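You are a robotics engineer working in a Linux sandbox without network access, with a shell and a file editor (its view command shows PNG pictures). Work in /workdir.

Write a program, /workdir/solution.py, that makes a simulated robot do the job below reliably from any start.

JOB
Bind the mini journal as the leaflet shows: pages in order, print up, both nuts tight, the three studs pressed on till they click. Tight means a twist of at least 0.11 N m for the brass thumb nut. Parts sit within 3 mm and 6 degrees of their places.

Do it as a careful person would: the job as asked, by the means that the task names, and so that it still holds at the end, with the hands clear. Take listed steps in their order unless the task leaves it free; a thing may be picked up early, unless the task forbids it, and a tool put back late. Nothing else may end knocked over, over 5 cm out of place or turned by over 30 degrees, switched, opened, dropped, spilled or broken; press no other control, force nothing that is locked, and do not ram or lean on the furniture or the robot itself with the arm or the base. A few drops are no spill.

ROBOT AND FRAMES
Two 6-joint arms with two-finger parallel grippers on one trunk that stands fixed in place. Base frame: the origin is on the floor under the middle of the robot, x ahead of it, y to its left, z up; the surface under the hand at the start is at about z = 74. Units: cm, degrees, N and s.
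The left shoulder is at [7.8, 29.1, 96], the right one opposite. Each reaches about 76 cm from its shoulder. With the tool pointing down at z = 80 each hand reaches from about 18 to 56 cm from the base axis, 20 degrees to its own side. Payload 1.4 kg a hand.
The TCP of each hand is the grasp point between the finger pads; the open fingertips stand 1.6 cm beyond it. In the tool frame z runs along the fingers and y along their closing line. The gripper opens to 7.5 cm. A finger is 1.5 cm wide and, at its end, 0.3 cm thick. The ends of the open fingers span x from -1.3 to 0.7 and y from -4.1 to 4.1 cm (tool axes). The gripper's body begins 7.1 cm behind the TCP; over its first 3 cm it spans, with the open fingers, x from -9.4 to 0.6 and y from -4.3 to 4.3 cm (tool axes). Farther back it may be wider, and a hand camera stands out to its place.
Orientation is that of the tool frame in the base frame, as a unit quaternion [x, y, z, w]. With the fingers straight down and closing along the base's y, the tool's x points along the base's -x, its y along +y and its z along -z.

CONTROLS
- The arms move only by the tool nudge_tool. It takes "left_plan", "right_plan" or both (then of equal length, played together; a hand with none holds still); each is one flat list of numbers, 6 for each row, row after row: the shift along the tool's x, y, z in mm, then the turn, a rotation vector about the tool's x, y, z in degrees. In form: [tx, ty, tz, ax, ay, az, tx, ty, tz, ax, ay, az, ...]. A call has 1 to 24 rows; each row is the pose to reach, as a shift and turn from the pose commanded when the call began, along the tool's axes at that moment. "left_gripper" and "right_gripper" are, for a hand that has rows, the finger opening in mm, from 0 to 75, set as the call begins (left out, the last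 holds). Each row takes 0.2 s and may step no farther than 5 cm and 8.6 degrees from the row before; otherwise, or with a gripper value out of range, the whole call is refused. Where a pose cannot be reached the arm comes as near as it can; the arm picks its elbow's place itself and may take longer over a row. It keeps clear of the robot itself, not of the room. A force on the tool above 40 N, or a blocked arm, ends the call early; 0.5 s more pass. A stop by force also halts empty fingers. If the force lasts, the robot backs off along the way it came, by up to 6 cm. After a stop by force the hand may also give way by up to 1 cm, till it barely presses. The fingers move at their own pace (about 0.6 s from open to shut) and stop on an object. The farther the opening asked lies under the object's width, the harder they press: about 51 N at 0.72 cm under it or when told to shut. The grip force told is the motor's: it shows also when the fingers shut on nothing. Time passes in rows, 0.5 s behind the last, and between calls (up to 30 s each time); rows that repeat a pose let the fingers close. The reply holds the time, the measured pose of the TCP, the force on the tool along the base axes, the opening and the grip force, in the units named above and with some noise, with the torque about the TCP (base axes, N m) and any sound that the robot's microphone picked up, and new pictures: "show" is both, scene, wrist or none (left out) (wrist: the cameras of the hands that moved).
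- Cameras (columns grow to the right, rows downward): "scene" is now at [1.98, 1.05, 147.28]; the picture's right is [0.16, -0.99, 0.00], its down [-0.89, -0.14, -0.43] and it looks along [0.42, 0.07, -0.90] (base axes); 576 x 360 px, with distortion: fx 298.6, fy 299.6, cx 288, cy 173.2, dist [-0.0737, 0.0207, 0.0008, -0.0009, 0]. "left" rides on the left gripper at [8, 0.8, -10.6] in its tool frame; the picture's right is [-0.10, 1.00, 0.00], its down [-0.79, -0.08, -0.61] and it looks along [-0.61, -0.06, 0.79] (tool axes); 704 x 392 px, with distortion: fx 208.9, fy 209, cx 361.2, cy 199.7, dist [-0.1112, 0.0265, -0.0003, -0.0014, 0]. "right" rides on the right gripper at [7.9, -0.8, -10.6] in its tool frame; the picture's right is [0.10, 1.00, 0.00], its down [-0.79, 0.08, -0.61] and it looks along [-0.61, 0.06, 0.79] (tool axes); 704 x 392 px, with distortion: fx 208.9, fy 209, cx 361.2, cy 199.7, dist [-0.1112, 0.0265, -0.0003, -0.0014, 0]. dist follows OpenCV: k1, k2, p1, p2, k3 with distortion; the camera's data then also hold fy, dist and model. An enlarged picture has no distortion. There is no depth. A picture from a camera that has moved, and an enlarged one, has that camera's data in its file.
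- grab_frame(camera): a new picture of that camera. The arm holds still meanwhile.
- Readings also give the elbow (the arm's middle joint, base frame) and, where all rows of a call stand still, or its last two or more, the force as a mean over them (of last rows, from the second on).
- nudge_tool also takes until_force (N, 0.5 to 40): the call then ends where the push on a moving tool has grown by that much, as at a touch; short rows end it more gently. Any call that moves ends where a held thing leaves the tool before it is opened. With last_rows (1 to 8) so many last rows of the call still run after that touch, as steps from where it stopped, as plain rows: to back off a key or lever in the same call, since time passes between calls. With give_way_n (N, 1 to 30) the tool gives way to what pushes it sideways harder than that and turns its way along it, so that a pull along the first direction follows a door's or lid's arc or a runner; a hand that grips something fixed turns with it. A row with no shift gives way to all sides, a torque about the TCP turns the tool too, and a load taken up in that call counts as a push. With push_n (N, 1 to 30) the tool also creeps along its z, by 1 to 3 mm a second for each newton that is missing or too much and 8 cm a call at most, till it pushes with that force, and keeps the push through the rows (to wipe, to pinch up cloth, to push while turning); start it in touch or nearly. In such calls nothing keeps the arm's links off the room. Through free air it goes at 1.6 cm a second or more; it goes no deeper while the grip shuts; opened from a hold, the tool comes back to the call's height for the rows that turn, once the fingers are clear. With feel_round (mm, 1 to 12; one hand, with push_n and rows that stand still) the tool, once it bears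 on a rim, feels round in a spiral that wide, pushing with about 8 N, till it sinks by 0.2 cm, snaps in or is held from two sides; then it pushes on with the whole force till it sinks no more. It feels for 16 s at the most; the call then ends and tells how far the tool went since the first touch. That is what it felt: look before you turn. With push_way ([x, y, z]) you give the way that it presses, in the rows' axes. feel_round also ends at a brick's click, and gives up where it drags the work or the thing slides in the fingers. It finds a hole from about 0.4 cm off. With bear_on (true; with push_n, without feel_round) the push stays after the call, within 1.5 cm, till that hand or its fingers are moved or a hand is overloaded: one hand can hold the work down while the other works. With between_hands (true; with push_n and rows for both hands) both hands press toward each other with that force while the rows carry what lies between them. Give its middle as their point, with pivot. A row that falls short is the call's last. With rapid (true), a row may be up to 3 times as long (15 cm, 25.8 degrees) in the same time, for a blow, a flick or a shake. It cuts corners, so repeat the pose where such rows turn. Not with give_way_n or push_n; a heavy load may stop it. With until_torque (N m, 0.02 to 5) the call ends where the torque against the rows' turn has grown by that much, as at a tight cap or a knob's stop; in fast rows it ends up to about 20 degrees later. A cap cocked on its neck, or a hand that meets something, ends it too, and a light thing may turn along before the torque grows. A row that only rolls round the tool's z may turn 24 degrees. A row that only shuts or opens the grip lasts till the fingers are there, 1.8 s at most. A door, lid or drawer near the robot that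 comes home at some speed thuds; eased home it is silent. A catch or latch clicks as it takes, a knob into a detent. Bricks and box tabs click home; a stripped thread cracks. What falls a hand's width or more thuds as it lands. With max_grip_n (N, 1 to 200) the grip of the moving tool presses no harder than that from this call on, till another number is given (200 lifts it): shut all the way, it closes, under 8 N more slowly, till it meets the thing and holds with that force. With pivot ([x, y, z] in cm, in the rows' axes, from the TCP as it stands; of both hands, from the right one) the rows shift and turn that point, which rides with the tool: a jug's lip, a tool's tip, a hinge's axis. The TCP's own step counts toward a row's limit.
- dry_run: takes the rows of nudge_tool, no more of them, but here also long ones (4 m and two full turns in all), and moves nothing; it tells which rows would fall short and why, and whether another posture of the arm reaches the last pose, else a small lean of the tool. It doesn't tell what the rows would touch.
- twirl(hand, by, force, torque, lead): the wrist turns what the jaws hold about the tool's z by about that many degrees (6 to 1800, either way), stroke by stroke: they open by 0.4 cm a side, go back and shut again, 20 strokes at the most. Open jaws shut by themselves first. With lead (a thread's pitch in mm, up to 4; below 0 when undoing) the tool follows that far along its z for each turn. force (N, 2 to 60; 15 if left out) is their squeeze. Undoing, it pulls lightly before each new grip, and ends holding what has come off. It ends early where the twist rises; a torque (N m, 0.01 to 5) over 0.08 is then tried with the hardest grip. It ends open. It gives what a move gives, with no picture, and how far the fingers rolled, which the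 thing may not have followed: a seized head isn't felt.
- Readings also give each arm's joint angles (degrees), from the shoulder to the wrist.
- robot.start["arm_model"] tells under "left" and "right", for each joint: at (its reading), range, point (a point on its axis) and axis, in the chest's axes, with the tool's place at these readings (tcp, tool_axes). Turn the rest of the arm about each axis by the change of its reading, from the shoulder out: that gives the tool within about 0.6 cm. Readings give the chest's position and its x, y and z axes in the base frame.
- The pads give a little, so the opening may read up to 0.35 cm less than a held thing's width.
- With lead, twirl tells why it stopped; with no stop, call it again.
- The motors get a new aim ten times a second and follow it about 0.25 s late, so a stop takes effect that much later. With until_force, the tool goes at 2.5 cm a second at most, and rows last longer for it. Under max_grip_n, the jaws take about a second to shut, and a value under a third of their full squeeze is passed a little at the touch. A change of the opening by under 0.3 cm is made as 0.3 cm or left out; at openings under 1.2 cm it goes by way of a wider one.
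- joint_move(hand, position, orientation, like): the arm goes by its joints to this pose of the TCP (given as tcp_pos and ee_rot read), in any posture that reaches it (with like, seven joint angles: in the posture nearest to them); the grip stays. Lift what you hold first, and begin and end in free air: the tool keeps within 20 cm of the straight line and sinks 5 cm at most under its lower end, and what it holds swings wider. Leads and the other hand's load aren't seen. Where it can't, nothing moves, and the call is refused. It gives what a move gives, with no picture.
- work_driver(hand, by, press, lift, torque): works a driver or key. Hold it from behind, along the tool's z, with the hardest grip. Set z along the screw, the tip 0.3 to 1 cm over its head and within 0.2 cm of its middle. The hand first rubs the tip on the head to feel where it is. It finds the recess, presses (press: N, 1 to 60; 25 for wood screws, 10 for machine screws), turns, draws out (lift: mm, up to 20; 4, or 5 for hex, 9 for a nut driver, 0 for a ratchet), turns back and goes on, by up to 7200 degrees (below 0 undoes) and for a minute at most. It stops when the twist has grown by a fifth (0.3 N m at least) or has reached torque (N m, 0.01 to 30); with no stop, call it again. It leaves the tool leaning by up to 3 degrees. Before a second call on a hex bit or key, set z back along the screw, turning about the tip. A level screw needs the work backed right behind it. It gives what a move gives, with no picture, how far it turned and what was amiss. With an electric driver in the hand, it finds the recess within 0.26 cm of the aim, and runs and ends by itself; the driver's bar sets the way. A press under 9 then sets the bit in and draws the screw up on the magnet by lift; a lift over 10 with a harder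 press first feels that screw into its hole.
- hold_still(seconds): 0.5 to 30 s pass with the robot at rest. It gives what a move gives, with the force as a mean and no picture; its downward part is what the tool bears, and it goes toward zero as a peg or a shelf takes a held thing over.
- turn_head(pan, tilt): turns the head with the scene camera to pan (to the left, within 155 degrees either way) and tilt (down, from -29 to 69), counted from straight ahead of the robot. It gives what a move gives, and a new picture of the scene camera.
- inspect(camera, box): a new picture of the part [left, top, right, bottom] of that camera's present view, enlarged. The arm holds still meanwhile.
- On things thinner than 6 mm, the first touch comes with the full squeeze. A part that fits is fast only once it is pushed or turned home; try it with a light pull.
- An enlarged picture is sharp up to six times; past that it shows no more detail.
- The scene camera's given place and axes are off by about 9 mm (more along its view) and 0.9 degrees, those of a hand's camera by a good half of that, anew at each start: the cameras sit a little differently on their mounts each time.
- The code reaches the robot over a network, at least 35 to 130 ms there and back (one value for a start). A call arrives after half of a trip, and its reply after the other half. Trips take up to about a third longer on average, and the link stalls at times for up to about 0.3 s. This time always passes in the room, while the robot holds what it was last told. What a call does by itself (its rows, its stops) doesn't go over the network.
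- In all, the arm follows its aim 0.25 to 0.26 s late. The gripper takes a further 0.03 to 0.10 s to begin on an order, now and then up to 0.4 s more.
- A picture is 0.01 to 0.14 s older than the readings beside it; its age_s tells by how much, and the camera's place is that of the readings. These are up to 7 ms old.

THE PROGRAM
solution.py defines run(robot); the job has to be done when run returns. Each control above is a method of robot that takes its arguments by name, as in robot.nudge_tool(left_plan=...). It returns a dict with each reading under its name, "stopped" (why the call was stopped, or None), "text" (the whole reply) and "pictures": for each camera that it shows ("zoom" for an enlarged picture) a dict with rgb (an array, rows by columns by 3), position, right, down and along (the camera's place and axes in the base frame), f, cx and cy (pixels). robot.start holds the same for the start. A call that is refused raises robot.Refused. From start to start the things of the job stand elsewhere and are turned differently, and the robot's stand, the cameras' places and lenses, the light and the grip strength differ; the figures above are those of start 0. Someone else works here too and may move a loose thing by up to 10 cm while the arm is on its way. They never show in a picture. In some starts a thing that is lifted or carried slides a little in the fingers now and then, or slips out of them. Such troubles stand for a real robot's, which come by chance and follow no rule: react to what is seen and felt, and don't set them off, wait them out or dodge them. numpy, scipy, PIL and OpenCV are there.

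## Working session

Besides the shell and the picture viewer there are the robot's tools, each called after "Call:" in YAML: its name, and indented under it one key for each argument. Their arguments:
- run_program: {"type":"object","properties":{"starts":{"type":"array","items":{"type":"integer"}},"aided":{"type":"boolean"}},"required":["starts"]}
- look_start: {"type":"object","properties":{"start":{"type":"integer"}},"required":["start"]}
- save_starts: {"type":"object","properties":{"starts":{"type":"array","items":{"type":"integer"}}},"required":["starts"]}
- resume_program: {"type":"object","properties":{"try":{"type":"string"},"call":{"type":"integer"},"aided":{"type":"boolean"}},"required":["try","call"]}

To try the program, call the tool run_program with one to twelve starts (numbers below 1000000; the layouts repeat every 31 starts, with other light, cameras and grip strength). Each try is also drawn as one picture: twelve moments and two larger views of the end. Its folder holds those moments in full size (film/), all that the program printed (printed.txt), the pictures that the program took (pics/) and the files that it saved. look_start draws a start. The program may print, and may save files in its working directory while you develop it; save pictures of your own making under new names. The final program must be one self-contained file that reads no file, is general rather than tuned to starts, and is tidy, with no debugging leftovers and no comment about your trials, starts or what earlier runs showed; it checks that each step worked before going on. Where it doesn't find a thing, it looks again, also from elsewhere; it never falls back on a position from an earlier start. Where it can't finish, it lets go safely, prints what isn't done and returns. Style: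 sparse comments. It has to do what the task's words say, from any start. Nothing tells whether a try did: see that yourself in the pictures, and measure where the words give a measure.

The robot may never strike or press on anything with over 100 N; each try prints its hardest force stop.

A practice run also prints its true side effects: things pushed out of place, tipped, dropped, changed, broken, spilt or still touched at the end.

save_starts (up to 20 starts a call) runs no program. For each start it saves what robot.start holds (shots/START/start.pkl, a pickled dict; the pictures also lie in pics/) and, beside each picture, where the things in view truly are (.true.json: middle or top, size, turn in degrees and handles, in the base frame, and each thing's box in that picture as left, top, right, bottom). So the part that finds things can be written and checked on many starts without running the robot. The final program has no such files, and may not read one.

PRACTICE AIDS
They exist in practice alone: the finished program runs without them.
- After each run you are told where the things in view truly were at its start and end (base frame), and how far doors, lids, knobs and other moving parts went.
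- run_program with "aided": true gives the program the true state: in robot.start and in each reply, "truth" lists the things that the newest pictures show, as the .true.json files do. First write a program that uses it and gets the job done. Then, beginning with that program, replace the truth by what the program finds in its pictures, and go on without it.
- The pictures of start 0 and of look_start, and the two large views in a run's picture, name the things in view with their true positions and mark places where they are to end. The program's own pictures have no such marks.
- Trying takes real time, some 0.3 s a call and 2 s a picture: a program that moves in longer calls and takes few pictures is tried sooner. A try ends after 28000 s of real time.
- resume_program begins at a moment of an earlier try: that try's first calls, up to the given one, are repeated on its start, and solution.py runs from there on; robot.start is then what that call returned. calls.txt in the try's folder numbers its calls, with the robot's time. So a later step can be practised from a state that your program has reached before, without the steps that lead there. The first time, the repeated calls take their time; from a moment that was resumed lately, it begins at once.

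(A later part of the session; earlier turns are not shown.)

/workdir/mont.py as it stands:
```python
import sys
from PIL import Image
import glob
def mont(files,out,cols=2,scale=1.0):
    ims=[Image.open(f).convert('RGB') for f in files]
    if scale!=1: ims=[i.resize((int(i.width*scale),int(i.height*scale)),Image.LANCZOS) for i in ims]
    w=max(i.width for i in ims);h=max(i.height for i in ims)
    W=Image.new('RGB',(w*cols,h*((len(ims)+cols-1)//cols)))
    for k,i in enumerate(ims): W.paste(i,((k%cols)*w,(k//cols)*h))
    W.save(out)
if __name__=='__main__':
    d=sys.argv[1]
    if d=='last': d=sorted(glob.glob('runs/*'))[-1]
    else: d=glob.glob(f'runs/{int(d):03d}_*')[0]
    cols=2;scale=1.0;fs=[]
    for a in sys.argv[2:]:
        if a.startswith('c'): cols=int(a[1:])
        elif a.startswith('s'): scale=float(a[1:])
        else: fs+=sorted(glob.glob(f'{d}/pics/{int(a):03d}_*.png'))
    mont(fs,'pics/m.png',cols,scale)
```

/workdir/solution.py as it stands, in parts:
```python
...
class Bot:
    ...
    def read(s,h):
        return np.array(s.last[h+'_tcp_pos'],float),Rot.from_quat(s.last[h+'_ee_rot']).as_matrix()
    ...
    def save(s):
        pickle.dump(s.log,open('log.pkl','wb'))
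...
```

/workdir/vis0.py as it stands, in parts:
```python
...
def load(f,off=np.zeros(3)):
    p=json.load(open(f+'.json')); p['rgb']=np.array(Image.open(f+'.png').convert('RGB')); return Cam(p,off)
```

```bash
cd /workdir; python3 mont.py last 5 6 7 9;  cat runs/010*/pics/006*.json
```

```text
cat: 'runs/010*/pics/006*.json': No such file or directory
```

View /workdir/pics/m.png

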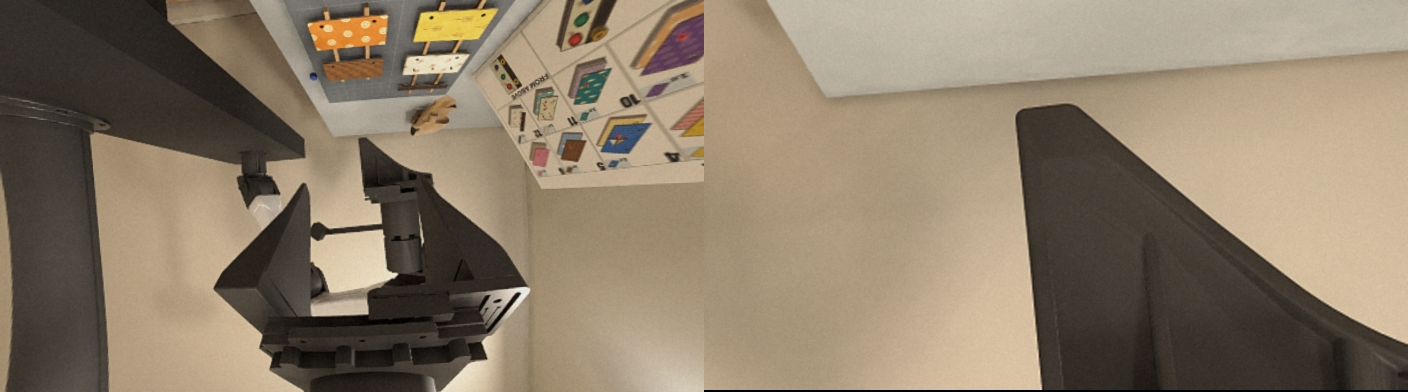

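```bash
cd /workdir; ls runs/011*/pics | grep png; cat runs/011*/pics/006*.json; python3 mont.py last 7 8 10 11;  python3 -c "
import pickle
L=pickle.load(open('/workdir/runs/011_start1/log.pkl','rb'))
for l in L: print(l[0],l[2].get('right_tcp_pos'),l[2].get('left_tcp_pos'),l[2].get('left_ee_rot'),l[2].get('right_ee_rot'))"
```

```text
000_left.png
000_right.png
000_scene.png
006_left.png
007_zoom.png
008_zoom.png
010_zoom.png
{"position": [36.95, 23.24, 99.37], "right": [0.9953, -0.0622, 0.0747], "down": [-0.0726, 0.0343, 0.9968], "along": [-0.0645, -0.9975, 0.0297], "f": 208.9, "cx": 361.2, "cy": 199.7, "fy": 209.0, "dist": [-0.1112, 0.0265, -0.0003, -0.0014, 0], "model": "radial", "age_s": 0.129}nudge_tool [35.94, -17.87, 99.09] [30.14, 14.43, 99.24] [-0.003, 1.0, 0.002, 0.004] [0.0, 1.0, -0.001, 0.003]
nudge_tool [35.97, -17.88, 99.09] [35.94, 16.01, 99.92] [0.703, 0.711, 0.001, 0.001] [0.0, 1.0, 0.0, 0.003]
nudge_tool [35.98, -17.88, 99.1] [36.09, 9.91, 99.69] [0.63, 0.629, -0.325, 0.32] [0.0, 1.0, 0.0, 0.003]
nudge_tool [35.79, -8.34, 92.09] [36.09, 9.93, 99.68] [0.63, 0.629, -0.324, 0.32] [-0.001, 1.0, -0.002, -0.003]
grab_frame None None None None
inspect None None None None
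inspect None None None None
nudge_tool [36.11, -8.16, 91.56] [36.08, 9.93, 99.68] [0.63, 0.629, -0.325, 0.319] [-0.636, 0.772, 0.0, -0.007]
inspect None None None None
```

View /workdir/pics/m.png

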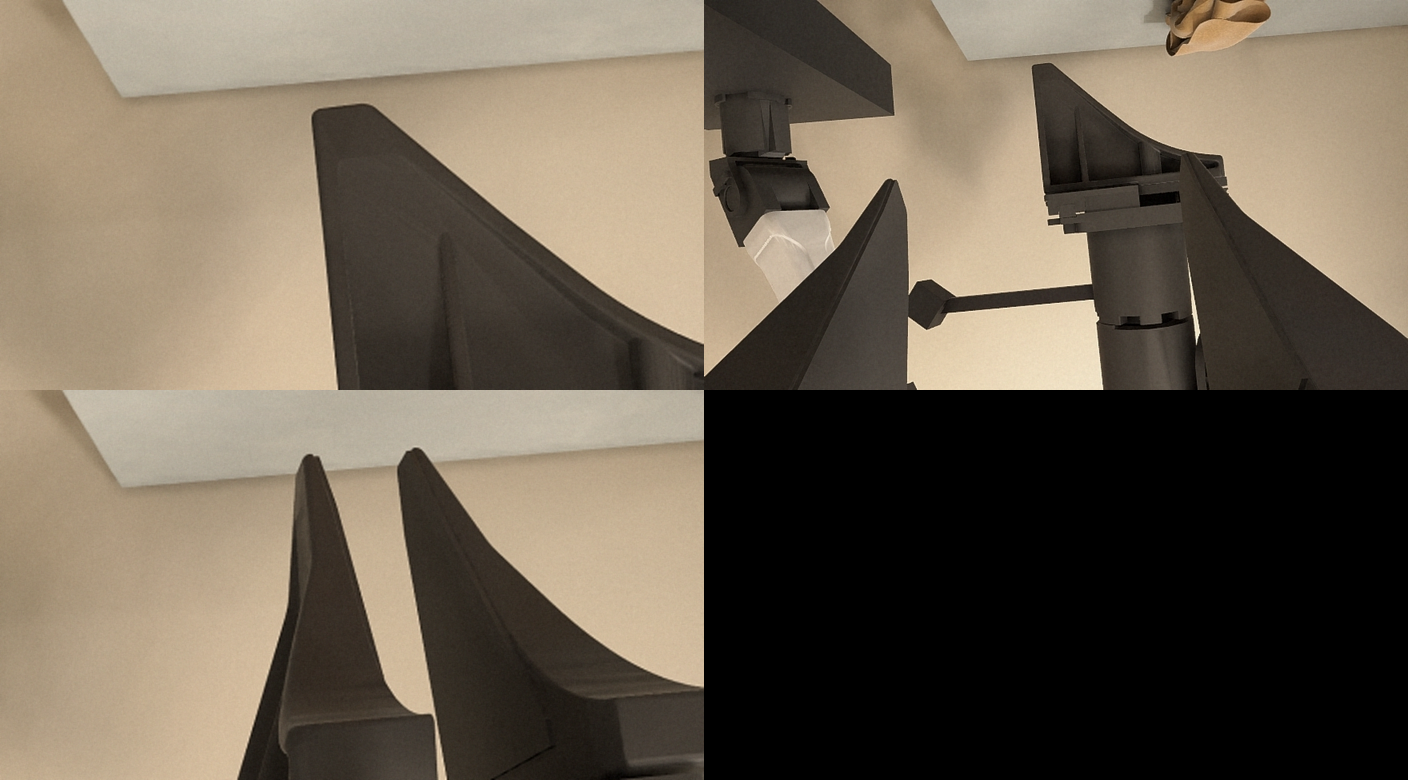

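```bash
cd /workdir
mkdir -p src; cat > src/a_base.py <<'E'
"""Binds the mini journal.

Lengths are in cm. The world frame is the cutting mat's: its origin lies under the middle of the
jig, x runs along the spine, y toward the spine. The mat's grid tells each camera where it is.
"""
import itertools

import cv2
import numpy as np
from scipy.optimize import least_squares, linear_sum_assignment
from scipy.spatial.transform import Rotation

TABLE_Z, MAT_Z, RAIL_Z, BOARD_Z, POST_Z = 74.0, 74.9, 75.7, 78.15, 81.1
MAT_HALF = np.array([15.0, 38.5])
GRID = 2.0
POST_X, POST_Y = 3.6, 1.9
TIP = 1.6
DOWN = np.diag([-1.0, 1.0, -1.0])
UP = np.array([0.0, 0.0, 1.0])


class Trouble(Exception):
    pass


def turn(vector):
    return Rotation.from_rotvec(np.radians(vector)).as_matrix()


def angles(matrix):
    return np.degrees(Rotation.from_matrix(matrix).as_rotvec())


def frame(position, rotation=np.eye(3)):
    T = np.eye(4)
    T[:3, :3], T[:3, 3] = rotation, position
    return T


def tool(position, lean=0.0, yaw=0.0):
    """Fingers down, leaning away from the camera's side by lean."""
    return frame(position, turn([0, 0, yaw]) @ turn([0, -lean, 0]) @ DOWN)


def moved(T, step):
    """Shifts a pose by step[:3] and turns it about its own origin by step[3:], in outer axes."""
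    return frame(T[:3, 3] + step[:3], turn(step[3:]) @ T[:3, :3])


def raised(T, by):
    return frame(T[:3, 3] + by * UP, T[:3, :3])


def gap(A, B):
    """The step that takes B to A."""
    return np.r_[A[:3, 3] - B[:3, 3], angles(A[:3, :3] @ B[:3, :3].T)]


def carry(T, points):
    return np.asarray(points, float) @ T[:3, :3].T + T[:3, 3]


def unit(v):
    return v / np.maximum(np.linalg.norm(v, axis=-1, keepdims=True), 1e-9)


inv = np.linalg.inv
norm = np.linalg.norm
E
cat > src/b_view.py <<'E'


class View:
    """A picture with its lens and its pose: told is as the robot gives it, T in the world."""

    def __init__(self, picture):
        self.rgb = picture["rgb"].astype(np.float32)
        self.f = np.array([picture["f"], picture.get("fy", picture["f"])])
        self.c = np.array([picture["cx"], picture["cy"]]) - 0.5
        self.dist = np.array(picture.get("dist", np.zeros(5)), float)
        axes = np.array([picture["right"], picture["down"], picture["along"]]).T
        self.told = frame(picture["position"], Rotation.from_matrix(axes).as_matrix())
        self.T = self.told
        self.size = np.array(self.rgb.shape[1::-1])
        self.grey = None

    def bend(self, xy):
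        k1, k2, p1, p2 = self.dist[:4]
        x, y = xy[..., 0], xy[..., 1]
        r = x * x + y * y
        g = 1 + k1 * r + k2 * r * r
        return np.stack([x * g + 2 * p1 * x * y + p2 * (r + 2 * x * x),
                         y * g + p1 * (r + 2 * y * y) + 2 * p2 * x * y], -1)

    def project(self, points, T=None):
        T = self.T if T is None else T
        local = (np.asarray(points, float) - T[:3, 3]) @ T[:3, :3]
        xy = np.clip(local[..., :2] / np.maximum(local[..., 2:], 1e-2), -20, 20)
        return (self.bend(xy) if self.dist.any() else xy) * self.f + self.c

    def ray(self, pixels, T=None):
        T = self.T if T is None else T
        xy = bent = (np.asarray(pixels, float) - self.c) / self.f
        for _ in range(25 if self.dist.any() else 0):
            xy = xy + 0.8 * (bent - self.bend(xy))
        return np.concatenate([xy, np.ones_like(xy[..., :1])], -1) @ T[:3, :3].T

    def on_level(self, pixels, z, T=None):
        T = self.T if T is None else T
        d = self.ray(pixels, T)
        return T[:3, 3] + d * (z - T[2, 3]) / np.minimum(d[..., 2:], -1e-3)

    def inside(self, pixels, margin=3):
        return ((pixels > margin) & (pixels < self.size - 1 - margin)).all(-1)

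    def sample(self, pixels, image=None):
        image = self.rgb if image is None else image
        uv = np.clip(pixels, -9, 9999).astype(np.float32).reshape(len(pixels), -1, 2)
        out = cv2.remap(image, uv[..., 0], uv[..., 1], cv2.INTER_LINEAR)
        return out.reshape(pixels.shape[:-1] + image.shape[2:])

    def plan(self, z, xs, ys):
        """The level z seen from above: rows along xs, columns along ys."""
        X, Y = np.meshgrid(xs, ys, indexing="ij")
        return self.sample(self.project(np.stack([X, Y, np.full_like(X, z)], -1)))


def grid_pieces():
    middles = [(x, y, MAT_Z, 0) for x in range(-14, 15, 2) for y in range(-35, 36, 2)]
    middles += [(x, y, MAT_Z, 1) for y in range(-36, 37, 2) for x in range(-13, 14, 2)]
    middles = np.array(middles)
    return middles[:, :3], middles[:, 3].astype(int)


GRID_MIDDLES, GRID_AXES = grid_pieces()


def grid_marks(view, span):
    """Finds pieces of grid line within span of where they are expected.

    Gives their pixels, the world axis across each, their contrast and pixels per cm across them.
    """
    uv = view.project(GRID_MIDDLES)
    across, along = np.eye(3)[GRID_AXES], np.eye(3)[1 - GRID_AXES]
    way = unit(view.project(GRID_MIDDLES + 0.1 * along) - uv)
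    side = 10 * (view.project(GRID_MIDDLES + 0.1 * across) - uv)
    scale = np.abs(way[:, 0] * side[:, 1] - way[:, 1] * side[:, 0])
    depth = unit(GRID_MIDDLES - view.T[:3, 3]) @ view.T[:3, 2]
    keep = view.inside(uv) & (depth > 0.5) & (scale > 4.5)
    if keep.sum() < 8:
        raise Trouble("the mat is out of view")
    middles, axes, across, along, scale = (a[keep] for a in (GRID_MIDDLES, GRID_AXES, across, along, scale))
    blur = np.maximum(0.9 / scale, 0.035)
    count = 61 if span > 0.6 else 31
    t = np.linspace(-1, 1, count) * (span + 2.5 * blur)[:, None]
    s = np.linspace(-0.85, 0.85, 18)
    patch = view.sample(view.project(middles[:, None, None] + t[:, :, None, None] * across[:, None, None]
                                     + s[None, None, :, None] * along[:, None, None]))
    light = np.log(patch.mean(-1) + 3)
    tint = np.log(patch.mean(2) + 3)
    tint -= tint.mean(-1, keepdims=True)
    level = light.mean((1, 2))
    plain = (np.ptp(cv2.blur(light.reshape(-1, 18), (3, 1)).reshape(light.shape), axis=(1, 2)) < 0.65) & (level > 3)
    u = (t[:, :, None] - t[:, None, :]) / blur[:, None, None]
    bell = np.exp(-u * u / 2)
    bell /= bell.sum(2, keepdims=True)
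    hat = bell * ((bell * u * u).sum(2, keepdims=True) - u * u)
    ridge = (hat * light.mean(2)[:, None, :]).sum(2)
    ridge[np.abs(t) > span] = -1
    rows, i = np.arange(len(t)), np.clip(ridge.argmax(1), 1, count - 2)
    before, peak, after = ridge[rows, i - 1], ridge[rows, i], ridge[rows, i + 1]
    good = plain & (before > -1) & (after > -1) & (peak > 0.006)
    if good.sum() < 8:
        raise Trouble("the mat's grid doesn't show")
    good &= np.abs(tint - np.median(tint[good].mean(1), 0)).max((1, 2)) < 0.08
    good &= np.abs(level - np.median(level[good])) < 0.5
    view.grey = np.median(patch[good].mean((1, 2)), 0)
    offset = t[rows, i] + 0.5 * (before - after) / np.minimum(before - 2 * peak + after, -1e-9) * (t[:, 1] - t[:, 0])
    pixels = view.project(middles + offset[:, None] * across)
    return pixels[good], axes[good], peak[good], scale[good]


def grid_misses(view, marks, T):
    spot = view.on_level(marks[0], MAT_Z, T)[np.arange(len(marks[1])), marks[1]]
    return spot - GRID * np.round(spot / GRID), spot


def grid_fit(view, marks, T, prior, sigma, noise, use=None):
    _, axes, contrast, scale = marks
    miss, spot = grid_misses(view, marks, T)
    use = np.ones(len(axes), bool) if use is None else use
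    lines, rays, rows = (spot - miss)[use], view.ray(marks[0][use], np.eye(4)), np.arange(use.sum())
    weight = (np.sqrt(np.minimum(contrast / 0.04, 1)) / np.maximum(noise, np.maximum(0.3 / scale, 0.009)))[use]

    def errors(step):
        C = moved(T, step)
        d = rays @ C[:3, :3].T
        e = weight * ((C[:3, 3] + d * (MAT_Z - C[2, 3]) / np.minimum(d[:, 2:], -1e-3))[rows, axes[use]] - lines)
        return np.r_[np.sign(e) * np.sqrt(np.log1p(e * e)), gap(C, prior) / sigma]

    return moved(T, least_squares(errors, np.zeros(6), method="lm", max_nfev=150, diff_step=None).x)


def grid_lock(view, marks, seed, sigma):
    """Locks onto the grid in a patch about seed and grows the patch."""
    spots = view.on_level(marks[0], MAT_Z)
    reach = norm(spots - seed, axis=1)
    miss, _ = grid_misses(view, marks, view.T)
    shift = np.zeros(6)
    for axis in (0, 1):
        weight = np.minimum(marks[2], 0.04) * np.exp(-(reach / 4) ** 2) * (marks[1] == axis)
        shift[axis] = -np.angle((weight * np.exp(2j * np.pi * miss / GRID)).sum()) * GRID / (2 * np.pi)
    T = start = moved(view.T, shift)
    for radius in (4.5, 7, 10, 15, 25, 99):
        T = grid_fit(view, marks, T, start, sigma, 0.1, reach < radius)
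    return T, (np.abs(grid_misses(view, marks, T)[0]) < 0.15).sum()


def bold_line_shift(view, marks, expected, doubt):
    """Every fifth line is bolder: the whole squares by which the lock is off."""
    miss, spot = grid_misses(view, marks, view.T)
    good = np.abs(miss) < 0.06 + 0.6 / marks[3]
    bold = np.log(marks[2]) + 0.5 * np.log(1 + (0.9 / marks[3] / 0.04) ** 2)
    off = (expected - view.on_level(view.size / 2, MAT_Z))[:2]
    shift = np.zeros(6)
    for axis in (0, 1):
        use = good & (marks[1] == axis)
        if use.sum() < 5:
            continue
        index = np.round(spot[use] / GRID).astype(int)
        excess = np.clip(bold[use] - np.percentile(bold[use], 40), -0.2, 0.9) - 0.4
        shift[axis] = GRID * max(range(-3, 4), key=lambda k: 3 * excess[(index + k) % 5 == 0].sum()
                                 - 0.5 * ((k * GRID - off[axis]) / doubt) ** 2)
    return shift


def locate(view, doubt=0.5, tilt=2.0):
    """Sets view.T from the mat's grid; it is off by about doubt (cm) and tilt (degrees) before."""
    sigma = np.r_[[2 * doubt + 0.5] * 3, [tilt] * 3]
    expected = view.on_level(view.size / 2, MAT_Z)
    marks = grid_marks(view, 1.0)
    spots = view.on_level(marks[0], MAT_Z)
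    near = np.exp(-(norm(spots[:, None] - spots[None], axis=2) / 4) ** 2) * np.minimum(marks[2], 0.04)
    rich = np.minimum(near @ (marks[1] == 0), near @ (marks[1] == 1))
    best, most = view.T, 0
    for _ in range(4):
        seed = spots[rich.argmax()]
        rich[norm(spots - seed, axis=1) < 5] = 0
        T, count = grid_lock(view, marks, seed, sigma)
        if count > most:
            best, most = T, count
        if most > 0.8 * len(spots):
            break
    view.T = best
    marks = grid_marks(view, 0.3)
    view.T = grid_fit(view, marks, view.T, best, sigma, 0.03)
    view.T = moved(view.T, bold_line_shift(view, marks, expected, doubt))
    marks = grid_marks(view, 0.16)
    view.T = grid_fit(view, marks, view.T, view.T, sigma, 0.0)
    good = np.abs(grid_misses(view, marks, view.T)[0]) < 0.02 + 0.4 / marks[3]
    view.support = min((good & (marks[1] == axis)).sum() for axis in (0, 1))
    if view.support < 6 or good.mean() < 0.6:
        raise Trouble("the mat's grid doesn't fit the picture")
    return view
E
cat > tl.py <<'E'
import glob,json,pickle,time,sys
from PIL import Image
for f in sorted(glob.glob('/workdir/src/[a-y]_*.py')): exec(compile(open(f).read(),f,'exec'))
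np.set_printoptions(linewidth=200,suppress=True,precision=2)
def loadpic(f):
    p=json.load(open(f+'.json')); p['rgb']=np.array(Image.open(f+'.png').convert('RGB')); return p
def rundir(n): return sorted(glob.glob('/workdir/runs/*'))[-1] if n=='last' else glob.glob(f'/workdir/runs/{int(n):03d}_*')[0]
def show(ims,cols=2,name='m'):
    ims=[np.clip(i,0,255).astype(np.uint8) for i in ims]
    h=max(i.shape[0] for i in ims);w=max(i.shape[1] for i in ims)
    W=np.zeros((h*((len(ims)+cols-1)//cols),w*cols,3),np.uint8)
    for k,i in enumerate(ims): W[k//cols*h:k//cols*h+i.shape[0],k%cols*w:k%cols*w+i.shape[1]]=i if i.ndim==3 else i[...,None]
    Image.fromarray(W).save(f'/workdir/pics/{name}.png')
E
cat > t8.py <<'E'
from tl import *
rng=np.random.default_rng(0)
W=frame([-42.5,-8.5,0])
for f in ['006_start1/pics/'+f for f in['003_left','004_zoom','009_zoom','014_zoom','018_zoom']]+['007_start1/pics/'+f for f in['117_zoom','136_zoom','139_right']]:
    v=View(loadpic('runs/'+f)); v.T=W@v.told; t=time.time(); locate(v,1.0,3); T=v.T; print(f,gap(T,W@v.told),v.support,round(time.time()-t,2))
    m=grid_marks(v,.16); miss,spot=grid_misses(v,m,T); bold=np.log(m[2])+0.5*np.log(1+(0.9/m[3]/0.04)**2)
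    print('  bold',[np.percentile(bold[(np.round(spot/2)%5==0)==b],[20,50,80]) for b in (0,1)],end=' ')
    ok=0
    for k in range(10):
        v.T=moved(T,rng.normal(size=6)*[.6,.6,.6,3,3,3])
        try: locate(v,1.5,4); e=gap(v.T,T); ok+=norm(e[:3])<.1
        except Trouble as e: print('T',end='');continue
        if norm(e[:3])>.1: print(e,end='')
    print('ok',ok)
E
python3 t8.py
```

```text
006_start1/pics/003_left [-0.27 -0.55 -0.32  0.77 -0.98  1.48] 95 0.48
  bold [array([-3.43, -3.13, -2.94]), array([-2.4 , -2.27, -2.14])] ok 10
006_start1/pics/004_zoom [-0.29 -0.54 -0.37  0.64 -1.15  1.46] 59 0.21
  bold [array([-3.21, -2.91, -2.7 ]), array([-2.18, -1.99, -1.89])] ok 10
006_start1/pics/009_zoom [-0.26 -0.55 -0.43  0.64 -1.23  1.45] 58 0.15
  bold [array([-3.15, -2.86, -2.73]), array([-2.25, -2.1 , -1.82])] ok 10
006_start1/pics/014_zoom [-0.15 -0.49 -0.32  0.8  -1.09  1.47] 28 0.15
  bold [array([-3.2 , -3.02, -2.78]), array([-2.23, -2.06, -1.92])] Tok 9
006_start1/pics/018_zoom [ 0.29 -1.04  0.06  0.55  2.25  0.42] 37 0.1
  bold [array([-3.15, -3.02, -2.92]), array([-2.43, -2.3 , -2.05])] ok 10
007_start1/pics/117_zoom [-0.28 -0.52 -0.45  0.6  -1.34  1.45] 50 0.13
  bold [array([-3.47, -3.2 , -2.93]), array([-2.64, -2.12, -2.05])] ok 10
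007_start1/pics/136_zoom [-0.58 -0.11  0.11  0.81 -0.53  1.52] 39 0.41
  bold [array([-2.88, -2.78, -2.61]), array([-1.99, -1.86, -1.81])] TTTok 7
007_start1/pics/139_right [ 6.25 -1.2  -0.04 -1.09  2.56  1.25] 61 0.21
  bold [array([-3.46, -3.15, -2.59]), array([-3.2 , -2.66, -2.46])] [-5.99 -0.    0.    0.01  0.02  0.01][-5.99 -0.    0.    0.01  0.02  0.01][ 4.  0. -0. -0. -0. -0.][-5.99 -0.    0.01  0.01  0.02  0.01][-5.99 -0.    0.01  0.01  0.02  0.01][ 4.  0. -0. -0. -0. -0.][ 4.  0. -0. -0. -0. -0.][ 4.  0. -0. -0. -0. -0.][-5.99 -0.    0.01  0.01  0.02  0.01][12.03 -0.    0.02  0.    0.14  0.01]ok 0
```

```bash
cd /workdir; cat > src/c_hand.py <<'E'


JOINTS = [0, 1, 3, 4, 5, 6]
JOINT_SCATTER = np.array([0.09, 0.22, 0.22, 0.3, 0.2, 0.2])
JOINT_SETS = [np.array(s, bool) for s in itertools.product((0, 1), repeat=6) if any(s)]
ERROR_SIZES = np.array([2.0] * 6 + [1.0] * 3 + [0.5] * 3 + [0.6] * 3 + [1.0] * 3)


class Hand:
    """One arm. It learns its joints' friction from the readings and its true pose from the pictures."""

    def __init__(self, robot, side):
        self.robot, self.side, self.reply = robot, side, robot.start
        model = robot.start["arm_model"][side]
        chest = frame(robot.start["chest position"], np.array(robot.start["chest axes"]).T)
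        self.zero = np.array(model["at"])[JOINTS]
        self.limits = np.array(model["range"])[JOINTS].T
        self.points = carry(chest, np.array(model["point"])[JOINTS])
        self.axes = unit(np.array(model["axis"])[JOINTS] @ chest[:3, :3].T)
        self.home = frame(carry(chest, model["tcp"]),
                          Rotation.from_matrix(chest[:3, :3] @ np.array(model["tool_axes"]).T).as_matrix())
        self.lens = View(robot.start["pictures"][side])
        self.told_mount = inv(self.home) @ self.lens.told
        self.mount = self.told_mount.copy()
        self.world = np.eye(4)
        self.lag = np.array([[-0.22, -1.0, -0.45, -0.45, -0.4, -0.4], [0.25, 0.8, 0.35, 0.35, 0.45, 0.5]])
        self.normal, self.evidence = np.diag(ERROR_SIZES ** -2), np.zeros(len(ERROR_SIZES))
        self.error, self.rest = np.zeros(len(ERROR_SIZES)), np.zeros(6)
        self.seen_at = self.learnt_at = None
        self.hear(robot.start)
        self.aim, self.synced = self.told, False

    def hear(self, reply):
        self.reply = reply
        self.q = np.array(reply[self.side + "_joint angles"])[JOINTS]
        self.told = frame(reply[self.side + "_tcp_pos"], self.chain(self.q)[0][:3, :3])
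        self.width = reply[self.side + "_grip_width"]
        return reply

    def chain(self, q):
        """The tool's pose, its Jacobian (cm and degrees per degree) and the joints' places."""
        R, t, axes, points = np.eye(3), np.zeros(3), [], []
        turns = Rotation.from_rotvec(self.axes * np.radians(q - self.zero)[:, None]).as_matrix()
        for axis, point, Q in zip(self.axes, self.points, turns):
            axes.append(R @ axis)
            points.append(R @ point + t)
            t, R = R @ (point - Q @ point) + t, R @ Q
        T, axes, points = frame(t, R) @ self.home, np.array(axes), np.array(points)
        return T, np.vstack([np.radians(np.cross(axes, T[:3, 3] - points)).T, axes.T]), points

    def error_terms(self, q):
        T, J, points = self.chain(q)
        out = unit((T[:3, 3] - points[0]) * [1, 1, 0])
        sag = J[:, 1:4] * ((T[:3, 3] - points[1:4]) @ out) / 40
        swing = np.vstack([np.radians(np.cross(np.eye(3), T[:3, 3] - points[1])).T, np.eye(3)])
        return T, J, np.hstack([J, np.eye(6)[:, :3], swing, np.vstack([np.zeros((3, 3)), T[:3, :3]]), sag])

    def true_at(self, q, told=None):
        """The true pose in the world at these joint readings, and the Jacobian in the world's axes."""
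        T, J, terms = self.error_terms(q)
        error = terms @ self.error
        if self.seen_at is not None:
            error = error + self.rest * np.exp(-(norm(T[:3, 3] - self.seen_at[:3, 3]) / 20) ** 2)
        return self.world @ moved(T if told is None else told, error), np.kron(np.eye(2), self.world[:3, :3]) @ J

    @property
    def pose(self):
        return self.true_at(self.q, self.told)[0]

    @property
    def shoulder(self):
        return carry(self.world, self.points[0])

    def bearing(self, point):
        d = np.asarray(point)[:2] - self.shoulder[:2]
        return np.degrees(np.arctan2(d[1], d[0]))

    def solve(self, goal, q=None, margin=1.0, bend=8.0):
        """Joint readings for a true pose, or None where they'd come near a limit or a straight elbow."""
        low, high = self.limits[0] + margin, self.limits[1] - margin
        low[2] = bend
        if q is None:
            d = carry(inv(self.world), goal[:3, 3]) - self.points[0]
            q = np.array([np.degrees(np.arctan2(d[1], d[0])) * self.axes[0, 2], 50, 60, 60, 90, 0])
        weight = np.array([1, 1, 1, 0.35, 0.35, 0.35])
        for _ in range(40):
            T, J = self.true_at(q)
            miss, J = weight * gap(goal, T), weight[:, None] * J
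            if norm(miss) < 0.004:
                return q
            step = np.linalg.solve(J.T @ J + 2e-5 * np.eye(6), J.T @ miss)
            q, before = np.clip(q + step * min(1, 25 / np.abs(step).max()), low, high), q
            if np.abs(q - before).max() < 1e-3:
                break
        return None

    def reaches(self, *goals, bend=22.0):
        return all(self.solve(goal, margin=4, bend=bend) is not None for goal in goals)

    def send(self, aims, opening=None, **options):
        if opening is not None:
            options[self.side + "_gripper"] = float(np.clip(10 * opening, 0, 75))
        for first in range(0, len(aims), 24):
            steps = [inv(self.aim) @ T for T in aims[first:first + 24]]
            plan = [float(v) for S in steps for v in (*10 * S[:3, 3], *angles(S[:3, :3]))]
            reply = self.hear(self.robot.nudge_tool(**{self.side + "_plan": plan}, **options))
            self.aim = self.aim @ steps[-1]
            if reply["stopped"] or "out of reach" in reply["text"] or "push_n" in options:
                self.aim, self.synced = self.told, False
                break
        return reply

    def follow(self, path, extra=0.0, **options):
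        """Leads the joints along path, each ahead of it by its friction's dead band."""
        aims, start = [], self.q
        way, since = np.zeros(6), start
        for q in path:
            going = np.abs(q - since) > 0.04
            way, since = np.where(going, np.sign(q - since), way), np.where(going, q, since)
            lead = q + self.lag.mean(0) + way * np.ptp(self.lag, axis=0) / 2 + extra
            aims.append(self.chain(lead)[0])
        self.send(aims, **options)
        return lead, way

    def go(self, *goals, pace=3.0, **options):
        """Moves through the goals in straight lines, at most pace cm a row."""
        path, q, at, rough = [], self.q, self.true_at(self.q)[0], self.q
        for goal in goals:
            step = gap(goal, at)
            count = int(np.ceil(max(norm(step[:3]) / pace, norm(step[3:]) / 6, 1e-6)))
            shares = np.arange(1, count + 1) / count
            if goal is goals[-1]:
                shares = np.r_[shares[:-1], 1 - 0.35 / count, 1]
            for share in shares:
                rough, q = q, self.solve(moved(at, share * step), q, bend=4.0)
                if q is None:
                    raise Trouble(f"the {self.side} hand can't get there")
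                path.append(q)
            at = goal
        lead, way = self.follow(path, **options)
        if self.reply["stopped"]:
            raise Trouble(f"the {self.side} hand was stopped: {self.reply['stopped']}")
        for j in np.nonzero((np.abs(q - rough) > 0.15) & self.synced)[0]:
            side = int(way[j] > 0)
            self.lag[side, j] += 0.2 * np.clip(lead[j] - self.q[j] - self.lag[side, j], -0.6, 0.6)

    def settle(self, goal, measure, tries=12):
        """Corrects, with as few joints as will do, till measure @ (what is left of the way) is under 1."""
        push = np.zeros(6)
        for _ in range(tries):
            T, J = self.true_at(self.q, self.told)
            miss, J = measure @ gap(goal, T), measure @ J
            if norm(miss) < 1:
                return True
            best, least = None, np.inf
            for use in JOINT_SETS:
                step = np.zeros(6)
                step[use] = np.linalg.solve(J[:, use].T @ J[:, use] + 0.02 * np.eye(use.sum()), J[:, use].T @ miss)
                cost = norm(miss - J @ step) ** 2 + 0.5 * norm(J[:, use] * JOINT_SCATTER[use]) ** 2
                if cost < least:
                    best, least = step, cost
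            before = self.q
            push = np.where(np.sign(push) == np.sign(best), push, 0)
            self.follow([before + best], extra=push)
            push = np.where(np.abs(self.q - before) < 0.3 * np.abs(best), push + 0.12 * np.sign(best), 0)
        return False

    def sync(self, goal=None):
        """A joint move in free air, after which the commanded pose is known again."""
        goal = self.told if goal is None else goal
        self.hear(self.robot.joint_move(hand=self.side, position=goal[:3, 3].tolist(),
                                        orientation=Rotation.from_matrix(goal[:3, :3]).as_quat().tolist()))
        self.aim, self.synced = goal, True

    def grip(self, opening, force=None, rows=1):
        options = {} if force is None else {"max_grip_n": force}
        self.send([self.aim] * rows, opening=opening, **options)
        return self.width

    def picture(self, points=None, width=380):
        """An enlarged picture, at least width pixels of the camera's view wide, around points of the tool frame."""
        uv = self.lens.project([[2.0, 0, TIP]] if points is None else points, self.mount)
        uv = np.clip(uv, 0, self.lens.size)
        shape = self.lens.size / self.lens.size[0]
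        half = shape * min(max(width, 1.15 * (np.ptp(uv, axis=0) / shape).max()), 520) / 2
        middle = np.clip((uv.min(0) + uv.max(0)) / 2, half, self.lens.size - half)
        box = [int(round(v)) for v in (*(middle - half), *(middle + half))]
        view = View(self.robot.inspect(camera=self.side, box=box)["pictures"]["zoom"])
        self.told = view.told @ inv(self.told_mount)
        view.T = self.pose @ self.mount
        return view

    def look(self, points=None, width=380):
        """A picture whose pose, and with it the hand's, is taken from the mat's grid."""
        view = self.picture(points, width)
        away = 99 if self.seen_at is None else norm(gap(self.told, self.seen_at) * [1, 1, 1, 0.3, 0.3, 0.3])
        locate(view, *((0.3, 1.0) if away < 6 else (0.6, 2.0) if away < 99 else (1.6, 4.0)))
        error = gap(inv(self.world) @ view.T @ inv(self.mount), self.told)
        terms = self.error_terms(self.q)[2]
        if self.learnt_at is None or norm(gap(self.told, self.learnt_at) * [1, 1, 1, 0.3, 0.3, 0.3]) > 3:
            weighted = terms.T / np.array([0.12] * 3 + [0.17] * 3) ** 2
            self.normal, self.evidence = self.normal + weighted @ terms, self.evidence + weighted @ error
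            self.error, self.learnt_at = np.linalg.solve(self.normal, self.evidence), self.told
        self.rest, self.seen_at = error - terms @ self.error, self.told
        return view

    def fingertips(self, views):
        """Finds the camera's true place on the gripper from the open fingertips, dark in all the views."""
        view, half = views[0], self.width / 2 + 0.1
        light = cv2.GaussianBlur(np.max([v.rgb.max(2) for v in views], 0), (0, 0), 1.2)
        rays = []
        for sign in (-1, 1):
            tip, root = view.project([[0.6, sign * half, TIP], [-0.3, sign * (half + 0.2), -1.5]], self.told_mount)
            way = unit(root - tip)
            s, t = np.arange(-110.0, 130), np.arange(-90.0, 91)
            pixels = tip + s[:, None, None] * way + t[None, :, None] * np.array([way[1], -way[0]])
            patch = np.where(view.inside(pixels, 0), view.sample(pixels, light), np.nan)
            dark, bright = np.nanpercentile(patch[-40:], 25), np.nanpercentile(patch[:90], 50)
            mask = (patch < dark + 0.5 * min(bright - dark, dark + 30)).astype(np.uint8)
            mask = cv2.morphologyEx(mask, cv2.MORPH_OPEN, np.ones((3, 3), np.uint8))
            labels = cv2.connectedComponents(mask)[1]
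            rows, columns = np.nonzero(labels == np.bincount(labels.ravel(), minlength=2)[1:].argmax() + 1)
            if bright < 1.4 * dark or len(rows) < 1500 or (rows < rows.min() + 12).sum() > 330:
                raise Trouble("a fingertip doesn't show")
            apex = pixels[rows.min(), 0] + columns[rows < rows.min() + 4].mean() * np.array([way[1], -way[0]])
            rays.append(view.ray(apex, self.told_mount))
        both = np.c_[-rays[0], rays[1]]
        depth = np.linalg.lstsq(both, [0, 2 * half, 0], rcond=None)[0]
        place = np.array([0.6, 0, TIP]) - (rays[0] * depth[0] + rays[1] * depth[1]) / 2
        if norm(both @ depth - [0, 2 * half, 0]) > 0.25 or norm(place - self.told_mount[:3, 3]) > 2.2:
            raise Trouble("the fingertips don't fit the camera")
        self.mount = frame(place, self.told_mount[:3, :3])
E
cat > dbg.py <<'E'


import pickle, sys, traceback


class Spy:
    def __init__(self, robot):
        self.robot, self.start, self.Refused = robot, robot.start, robot.Refused
        self.log = [("start", {}, robot.start)]
        self.out = open("dbg.txt", "w")
        self.t = 0

    def __getattr__(self, name):
        def call(**k):
            r = getattr(self.robot, name)(**k)
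            self.t = r.get("time_s", self.t)
            self.log.append((name, k, {a: ({c: {x: y for x, y in p.items() if x != "rgb"} for c, p in b.items()} if a == "pictures" else b) for a, b in r.items()}))
            return r
        return call

    def say(self, *a):
        with np.printoptions(precision=2, suppress=True, linewidth=200):
            print(f"[{len(self.log) - 1} {self.t}]", *[round(float(x), 2) if isinstance(x, (float, np.floating)) else x for x in a], file=self.out, flush=True)

    def truth(self, name):
        for _, _, r in self.log[::-1]:
            t = r.get("truth")
            t = t["things"] if isinstance(t, dict) else t or []
            t = [x for x in t if name in x["name"]]
            if t:
                return [(x["centre"], x["yaw"], x["tilt"]) for x in t]


def run(robot):
    global say
    spy = Spy(robot)
    say = spy.say
    try:
        main(spy)
    except Exception:
        say(traceback.format_exc())
        print("EXC", traceback.format_exc().splitlines()[-1])
    finally:
        pickle.dump(spy.log, open("log.pkl", "wb"))
E
cat > build.sh <<'E'
#!/bin/bash
cd /workdir; if [ -n "$1" ]; then cat src/[a-y]_*.py $1 dbg.py > solution.py; else cat src/[a-z]_*.py > solution.py; fi; python3 -m py_compile solution.py
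E
chmod +x build.sh
cat > e1.py <<'E'


def main(robot):
    L, R = Hand(robot, "left"), Hand(robot, "right")
    t = [x for x in robot.start["truth"] if x["name"] == "teal page"][0]["centre"]
    o = np.array([t[0] + 7.5, t[1] - 14, 0])
    for h, s in ((L, 1), (R, -1)):
        h.world = frame(-o)
        h.sync(tool([28, 36 * s, 100]))
    for h, s in ((L, 1), (R, -1)):
        tips = [[0.6, y, TIP] for y in (-4.8, 4.8)]
        views = [h.picture(tips, 100)]
        h.go(tool([-10, 14 * s, 92], 15))
        views.append(h.picture(tips, 100))
        h.fingertips(views)
        say("mount", h.mount[:3, 3] - h.told_mount[:3, 3])
        for goal in (tool([-6, 12 * s, 88]), tool([-2, 18 * s, 84], 20), tool([-7, 8 * s, 86], -15, -40 * s), tool([-7, 8 * s, 86], 0, 40 * s)):
            h.go(goal)
            before = h.pose
            v = h.look()
            say("look", gap(before, goal), gap(h.pose, before), v.support, gap(h.pose, h.world @ h.told))
        h.go(h.world @ tool([28, 36 * s, 100]))
    h = L
    M = np.diag([1 / .1, 1 / .1, 1 / .1, 1, 1, 1])
    h.go(tool([-7.5, 23, 81]))
    h.look()
    for z in (78.5, 77.1, 76.9, 76.7, 76.5, 76.3, 76.1):
        goal = tool([-7.5, 23, z])
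        h.go(goal, pace=1)
        h.look()
        say("down", z, gap(h.pose, goal), h.reply["left_contact_force"])
    goal = tool([-7.5, 23, 76.95])
    h.go(goal)
    h.look()
    say(h.settle(goal, M))
    h.look()
    say(gap(h.pose, goal))
    say(h.grip(0, 10), h.reply["text"])
    h.look([[6, 0, 1], [-6, 0, 1]])
    h.go(raised(goal, 7))
    h.look([[6, 0, 1], [-6, 0, 1]])
    say(robot.truth("red page"))
    goal = tool([0, 0, 83])
    h.go(goal)
    h.look([[6, 0, 1], [-6, 0, 1]])
    M = np.diag([1 / .06, 1 / .06, 1 / .15, 1, 1, 1.5])
    for k in range(3):
        say(h.settle(goal, M))
        h.look([[6, 0, 1], [-6, 0, 1]])
        say(gap(h.pose, goal))
    say(robot.truth("red page"))
    say(h.lag)
E
./build.sh e1.py
```

```text
(no output)
```

Call:
run_program:
  starts: [1]
  aided: true

```text
start 1: the program ran to its end; ended at 25 s after 21 calls; force stops 0; side effects: none; picture: runs/012_start1/film.png
truly, at the start (base frame, cm): red page middle [35.0, 31.5, 75.8], turned -90.0 degrees; yellow page middle [50.0, -5.4, 75.8], turned -90.0 degrees; blue page middle [50.0, 40.5, 75.8], turned -90.0 degrees; brown page middle [35.0, -14.5, 75.8], turned -90.0 degrees; pink page middle [50.0, 22.5, 75.8], turned -90.0 degrees; green page middle [35.0, 40.6, 75.8], turned -90.0 degrees; orange page middle [35.0, -5.5, 75.8], turned -90.0 degrees; purple page middle [50.0, 31.6, 75.8], turned -90.0 degrees; teal page middle [35.0, 22.5, 75.8], turned -90.0 degrees; rose-printed cover middle [50.0, -14.5, 76.0], turned -90.0 degrees; dark spine strip middle [50.0, -23.0, 75.8], turned -90.0 degrees; red cover stud middle [31.5, 1.6, 75.3], turned -139.0 degrees; blue cover stud middle [26.6, -17.6, 74.4], turned 2.0 degrees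; brass thumb nut middle [48.4, 0.4, 75.6], turned 74.0 degrees; brass thumb nut middle [56.7, 7.8, 75.6], turned 33.0 degrees; journal back board middle [42.5, 8.5, 79.5], turned -90.0 degrees
truly, at the end (base frame, cm): red page middle [35.0, 31.5, 75.8], turned -90.0 degrees; yellow page middle [50.0, -5.4, 75.8], turned -90.0 degrees; blue page middle [50.0, 40.5, 75.8], turned -90.0 degrees; brown page middle [35.0, -14.5, 75.8], turned -90.0 degrees; pink page middle [50.0, 22.5, 75.8], turned -90.0 degrees; green page middle [35.0, 40.6, 75.8], turned -90.0 degrees; orange page middle [35.0, -5.5, 75.8], turned -90.0 degrees; purple page middle [50.0, 31.6, 75.8], turned -90.0 degrees; teal page middle [35.0, 22.5, 75.8], turned -90.0 degrees; rose-printed cover middle [50.0, -14.5, 76.0], turned -90.0 degrees; dark spine strip middle [50.0, -23.0, 75.8], turned -90.0 degrees; red cover stud middle [31.5, 1.6, 75.3], turned -139.0 degrees; blue cover stud middle [26.6, -17.6, 74.4], turned 2.0 degrees; brass thumb nut middle [48.4, 0.4, 75.6], turned 74.0 degrees; brass thumb nut middle [56.7, 7.8, 75.6], turned 33.0 degrees; journal back board middle [42.5, 8.5, 79.5], turned -90.0 degrees
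EXC <run_path>.Trouble: the right hand can't get there
```

```bash
cd /workdir; d=$(ls -d runs/* | tail -1); cat $d/dbg.txt | grep -v -e '^right' -e '^chest' -e '^head'; ls $d/pics | grep png | tail -8
```

```text
[5 4.6] mount [ 0.02 -0.07  0.3 ]
[7 6.1] look [-0.08 -0.04 -0.07  0.08  0.29  0.  ] [ 0.02 -0.09  0.13  0.76 -1.3   1.46] 87 [ 0.04 -0.08  0.11  0.79 -1.19  1.44]
[9 8.2] look [ 0.13 -0.08  0.21 -0.26 -0.43 -0.03] [-0.1  -0.09 -0.01 -0.29  0.36 -0.04] 43 [-0.04 -0.08  0.24  0.19 -0.64  1.71]
[11 11.0] look [-0.07  0.09 -0.04  0.06 -0.21  0.1 ] [ 0.13  0.1  -0.17 -0.02 -0.33  0.38] 44 [ 0.12 -0.07 -0.02  0.68 -1.9   1.47]
[13 14.9] look [ 0.   -0.02 -0.02  0.11 -0.34 -0.08] [-0.1  -0.09  0.05 -0.08 -0.05 -0.31] 62 [ 0.04 -0.04  0.04  0.7  -0.96  1.36]
[17 20.9] mount [ 0.06 -0.34  0.21]
[19 22.4] look [-0.06  0.14 -0.16 -0.12  0.16 -0.  ] [ 0.05 -0.47  0.05 -0.45  1.91  0.6 ] 109 [ 0.06 -0.44  0.02 -0.45  1.94  0.61]
[21 24.4] look [ 0.1   0.14  0.12  0.05 -0.23 -0.15] [-0.16 -0.01 -0.09  0.24  0.51  0.39] 55 [-0.19 -0.43 -0.23 -0.5   2.46  1.18]
[21 24.4] Traceback (most recent call last):
  File "solution.py", line 585, in run
    main(spy)
    ~~~~^^^^^
  File "solution.py", line 512, in main
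    h.go(goal)
    ~~~~^^^^^^
  File "solution.py", line 399, in go
    raise Trouble(f"the {self.side} hand can't get there")
<run_path>.Trouble: the right hand can't get there

008_zoom.png
010_zoom.png
012_zoom.png
015_zoom.png
017_zoom.png
020_zoom.png
022_zoom.png
024_zoom.png
```

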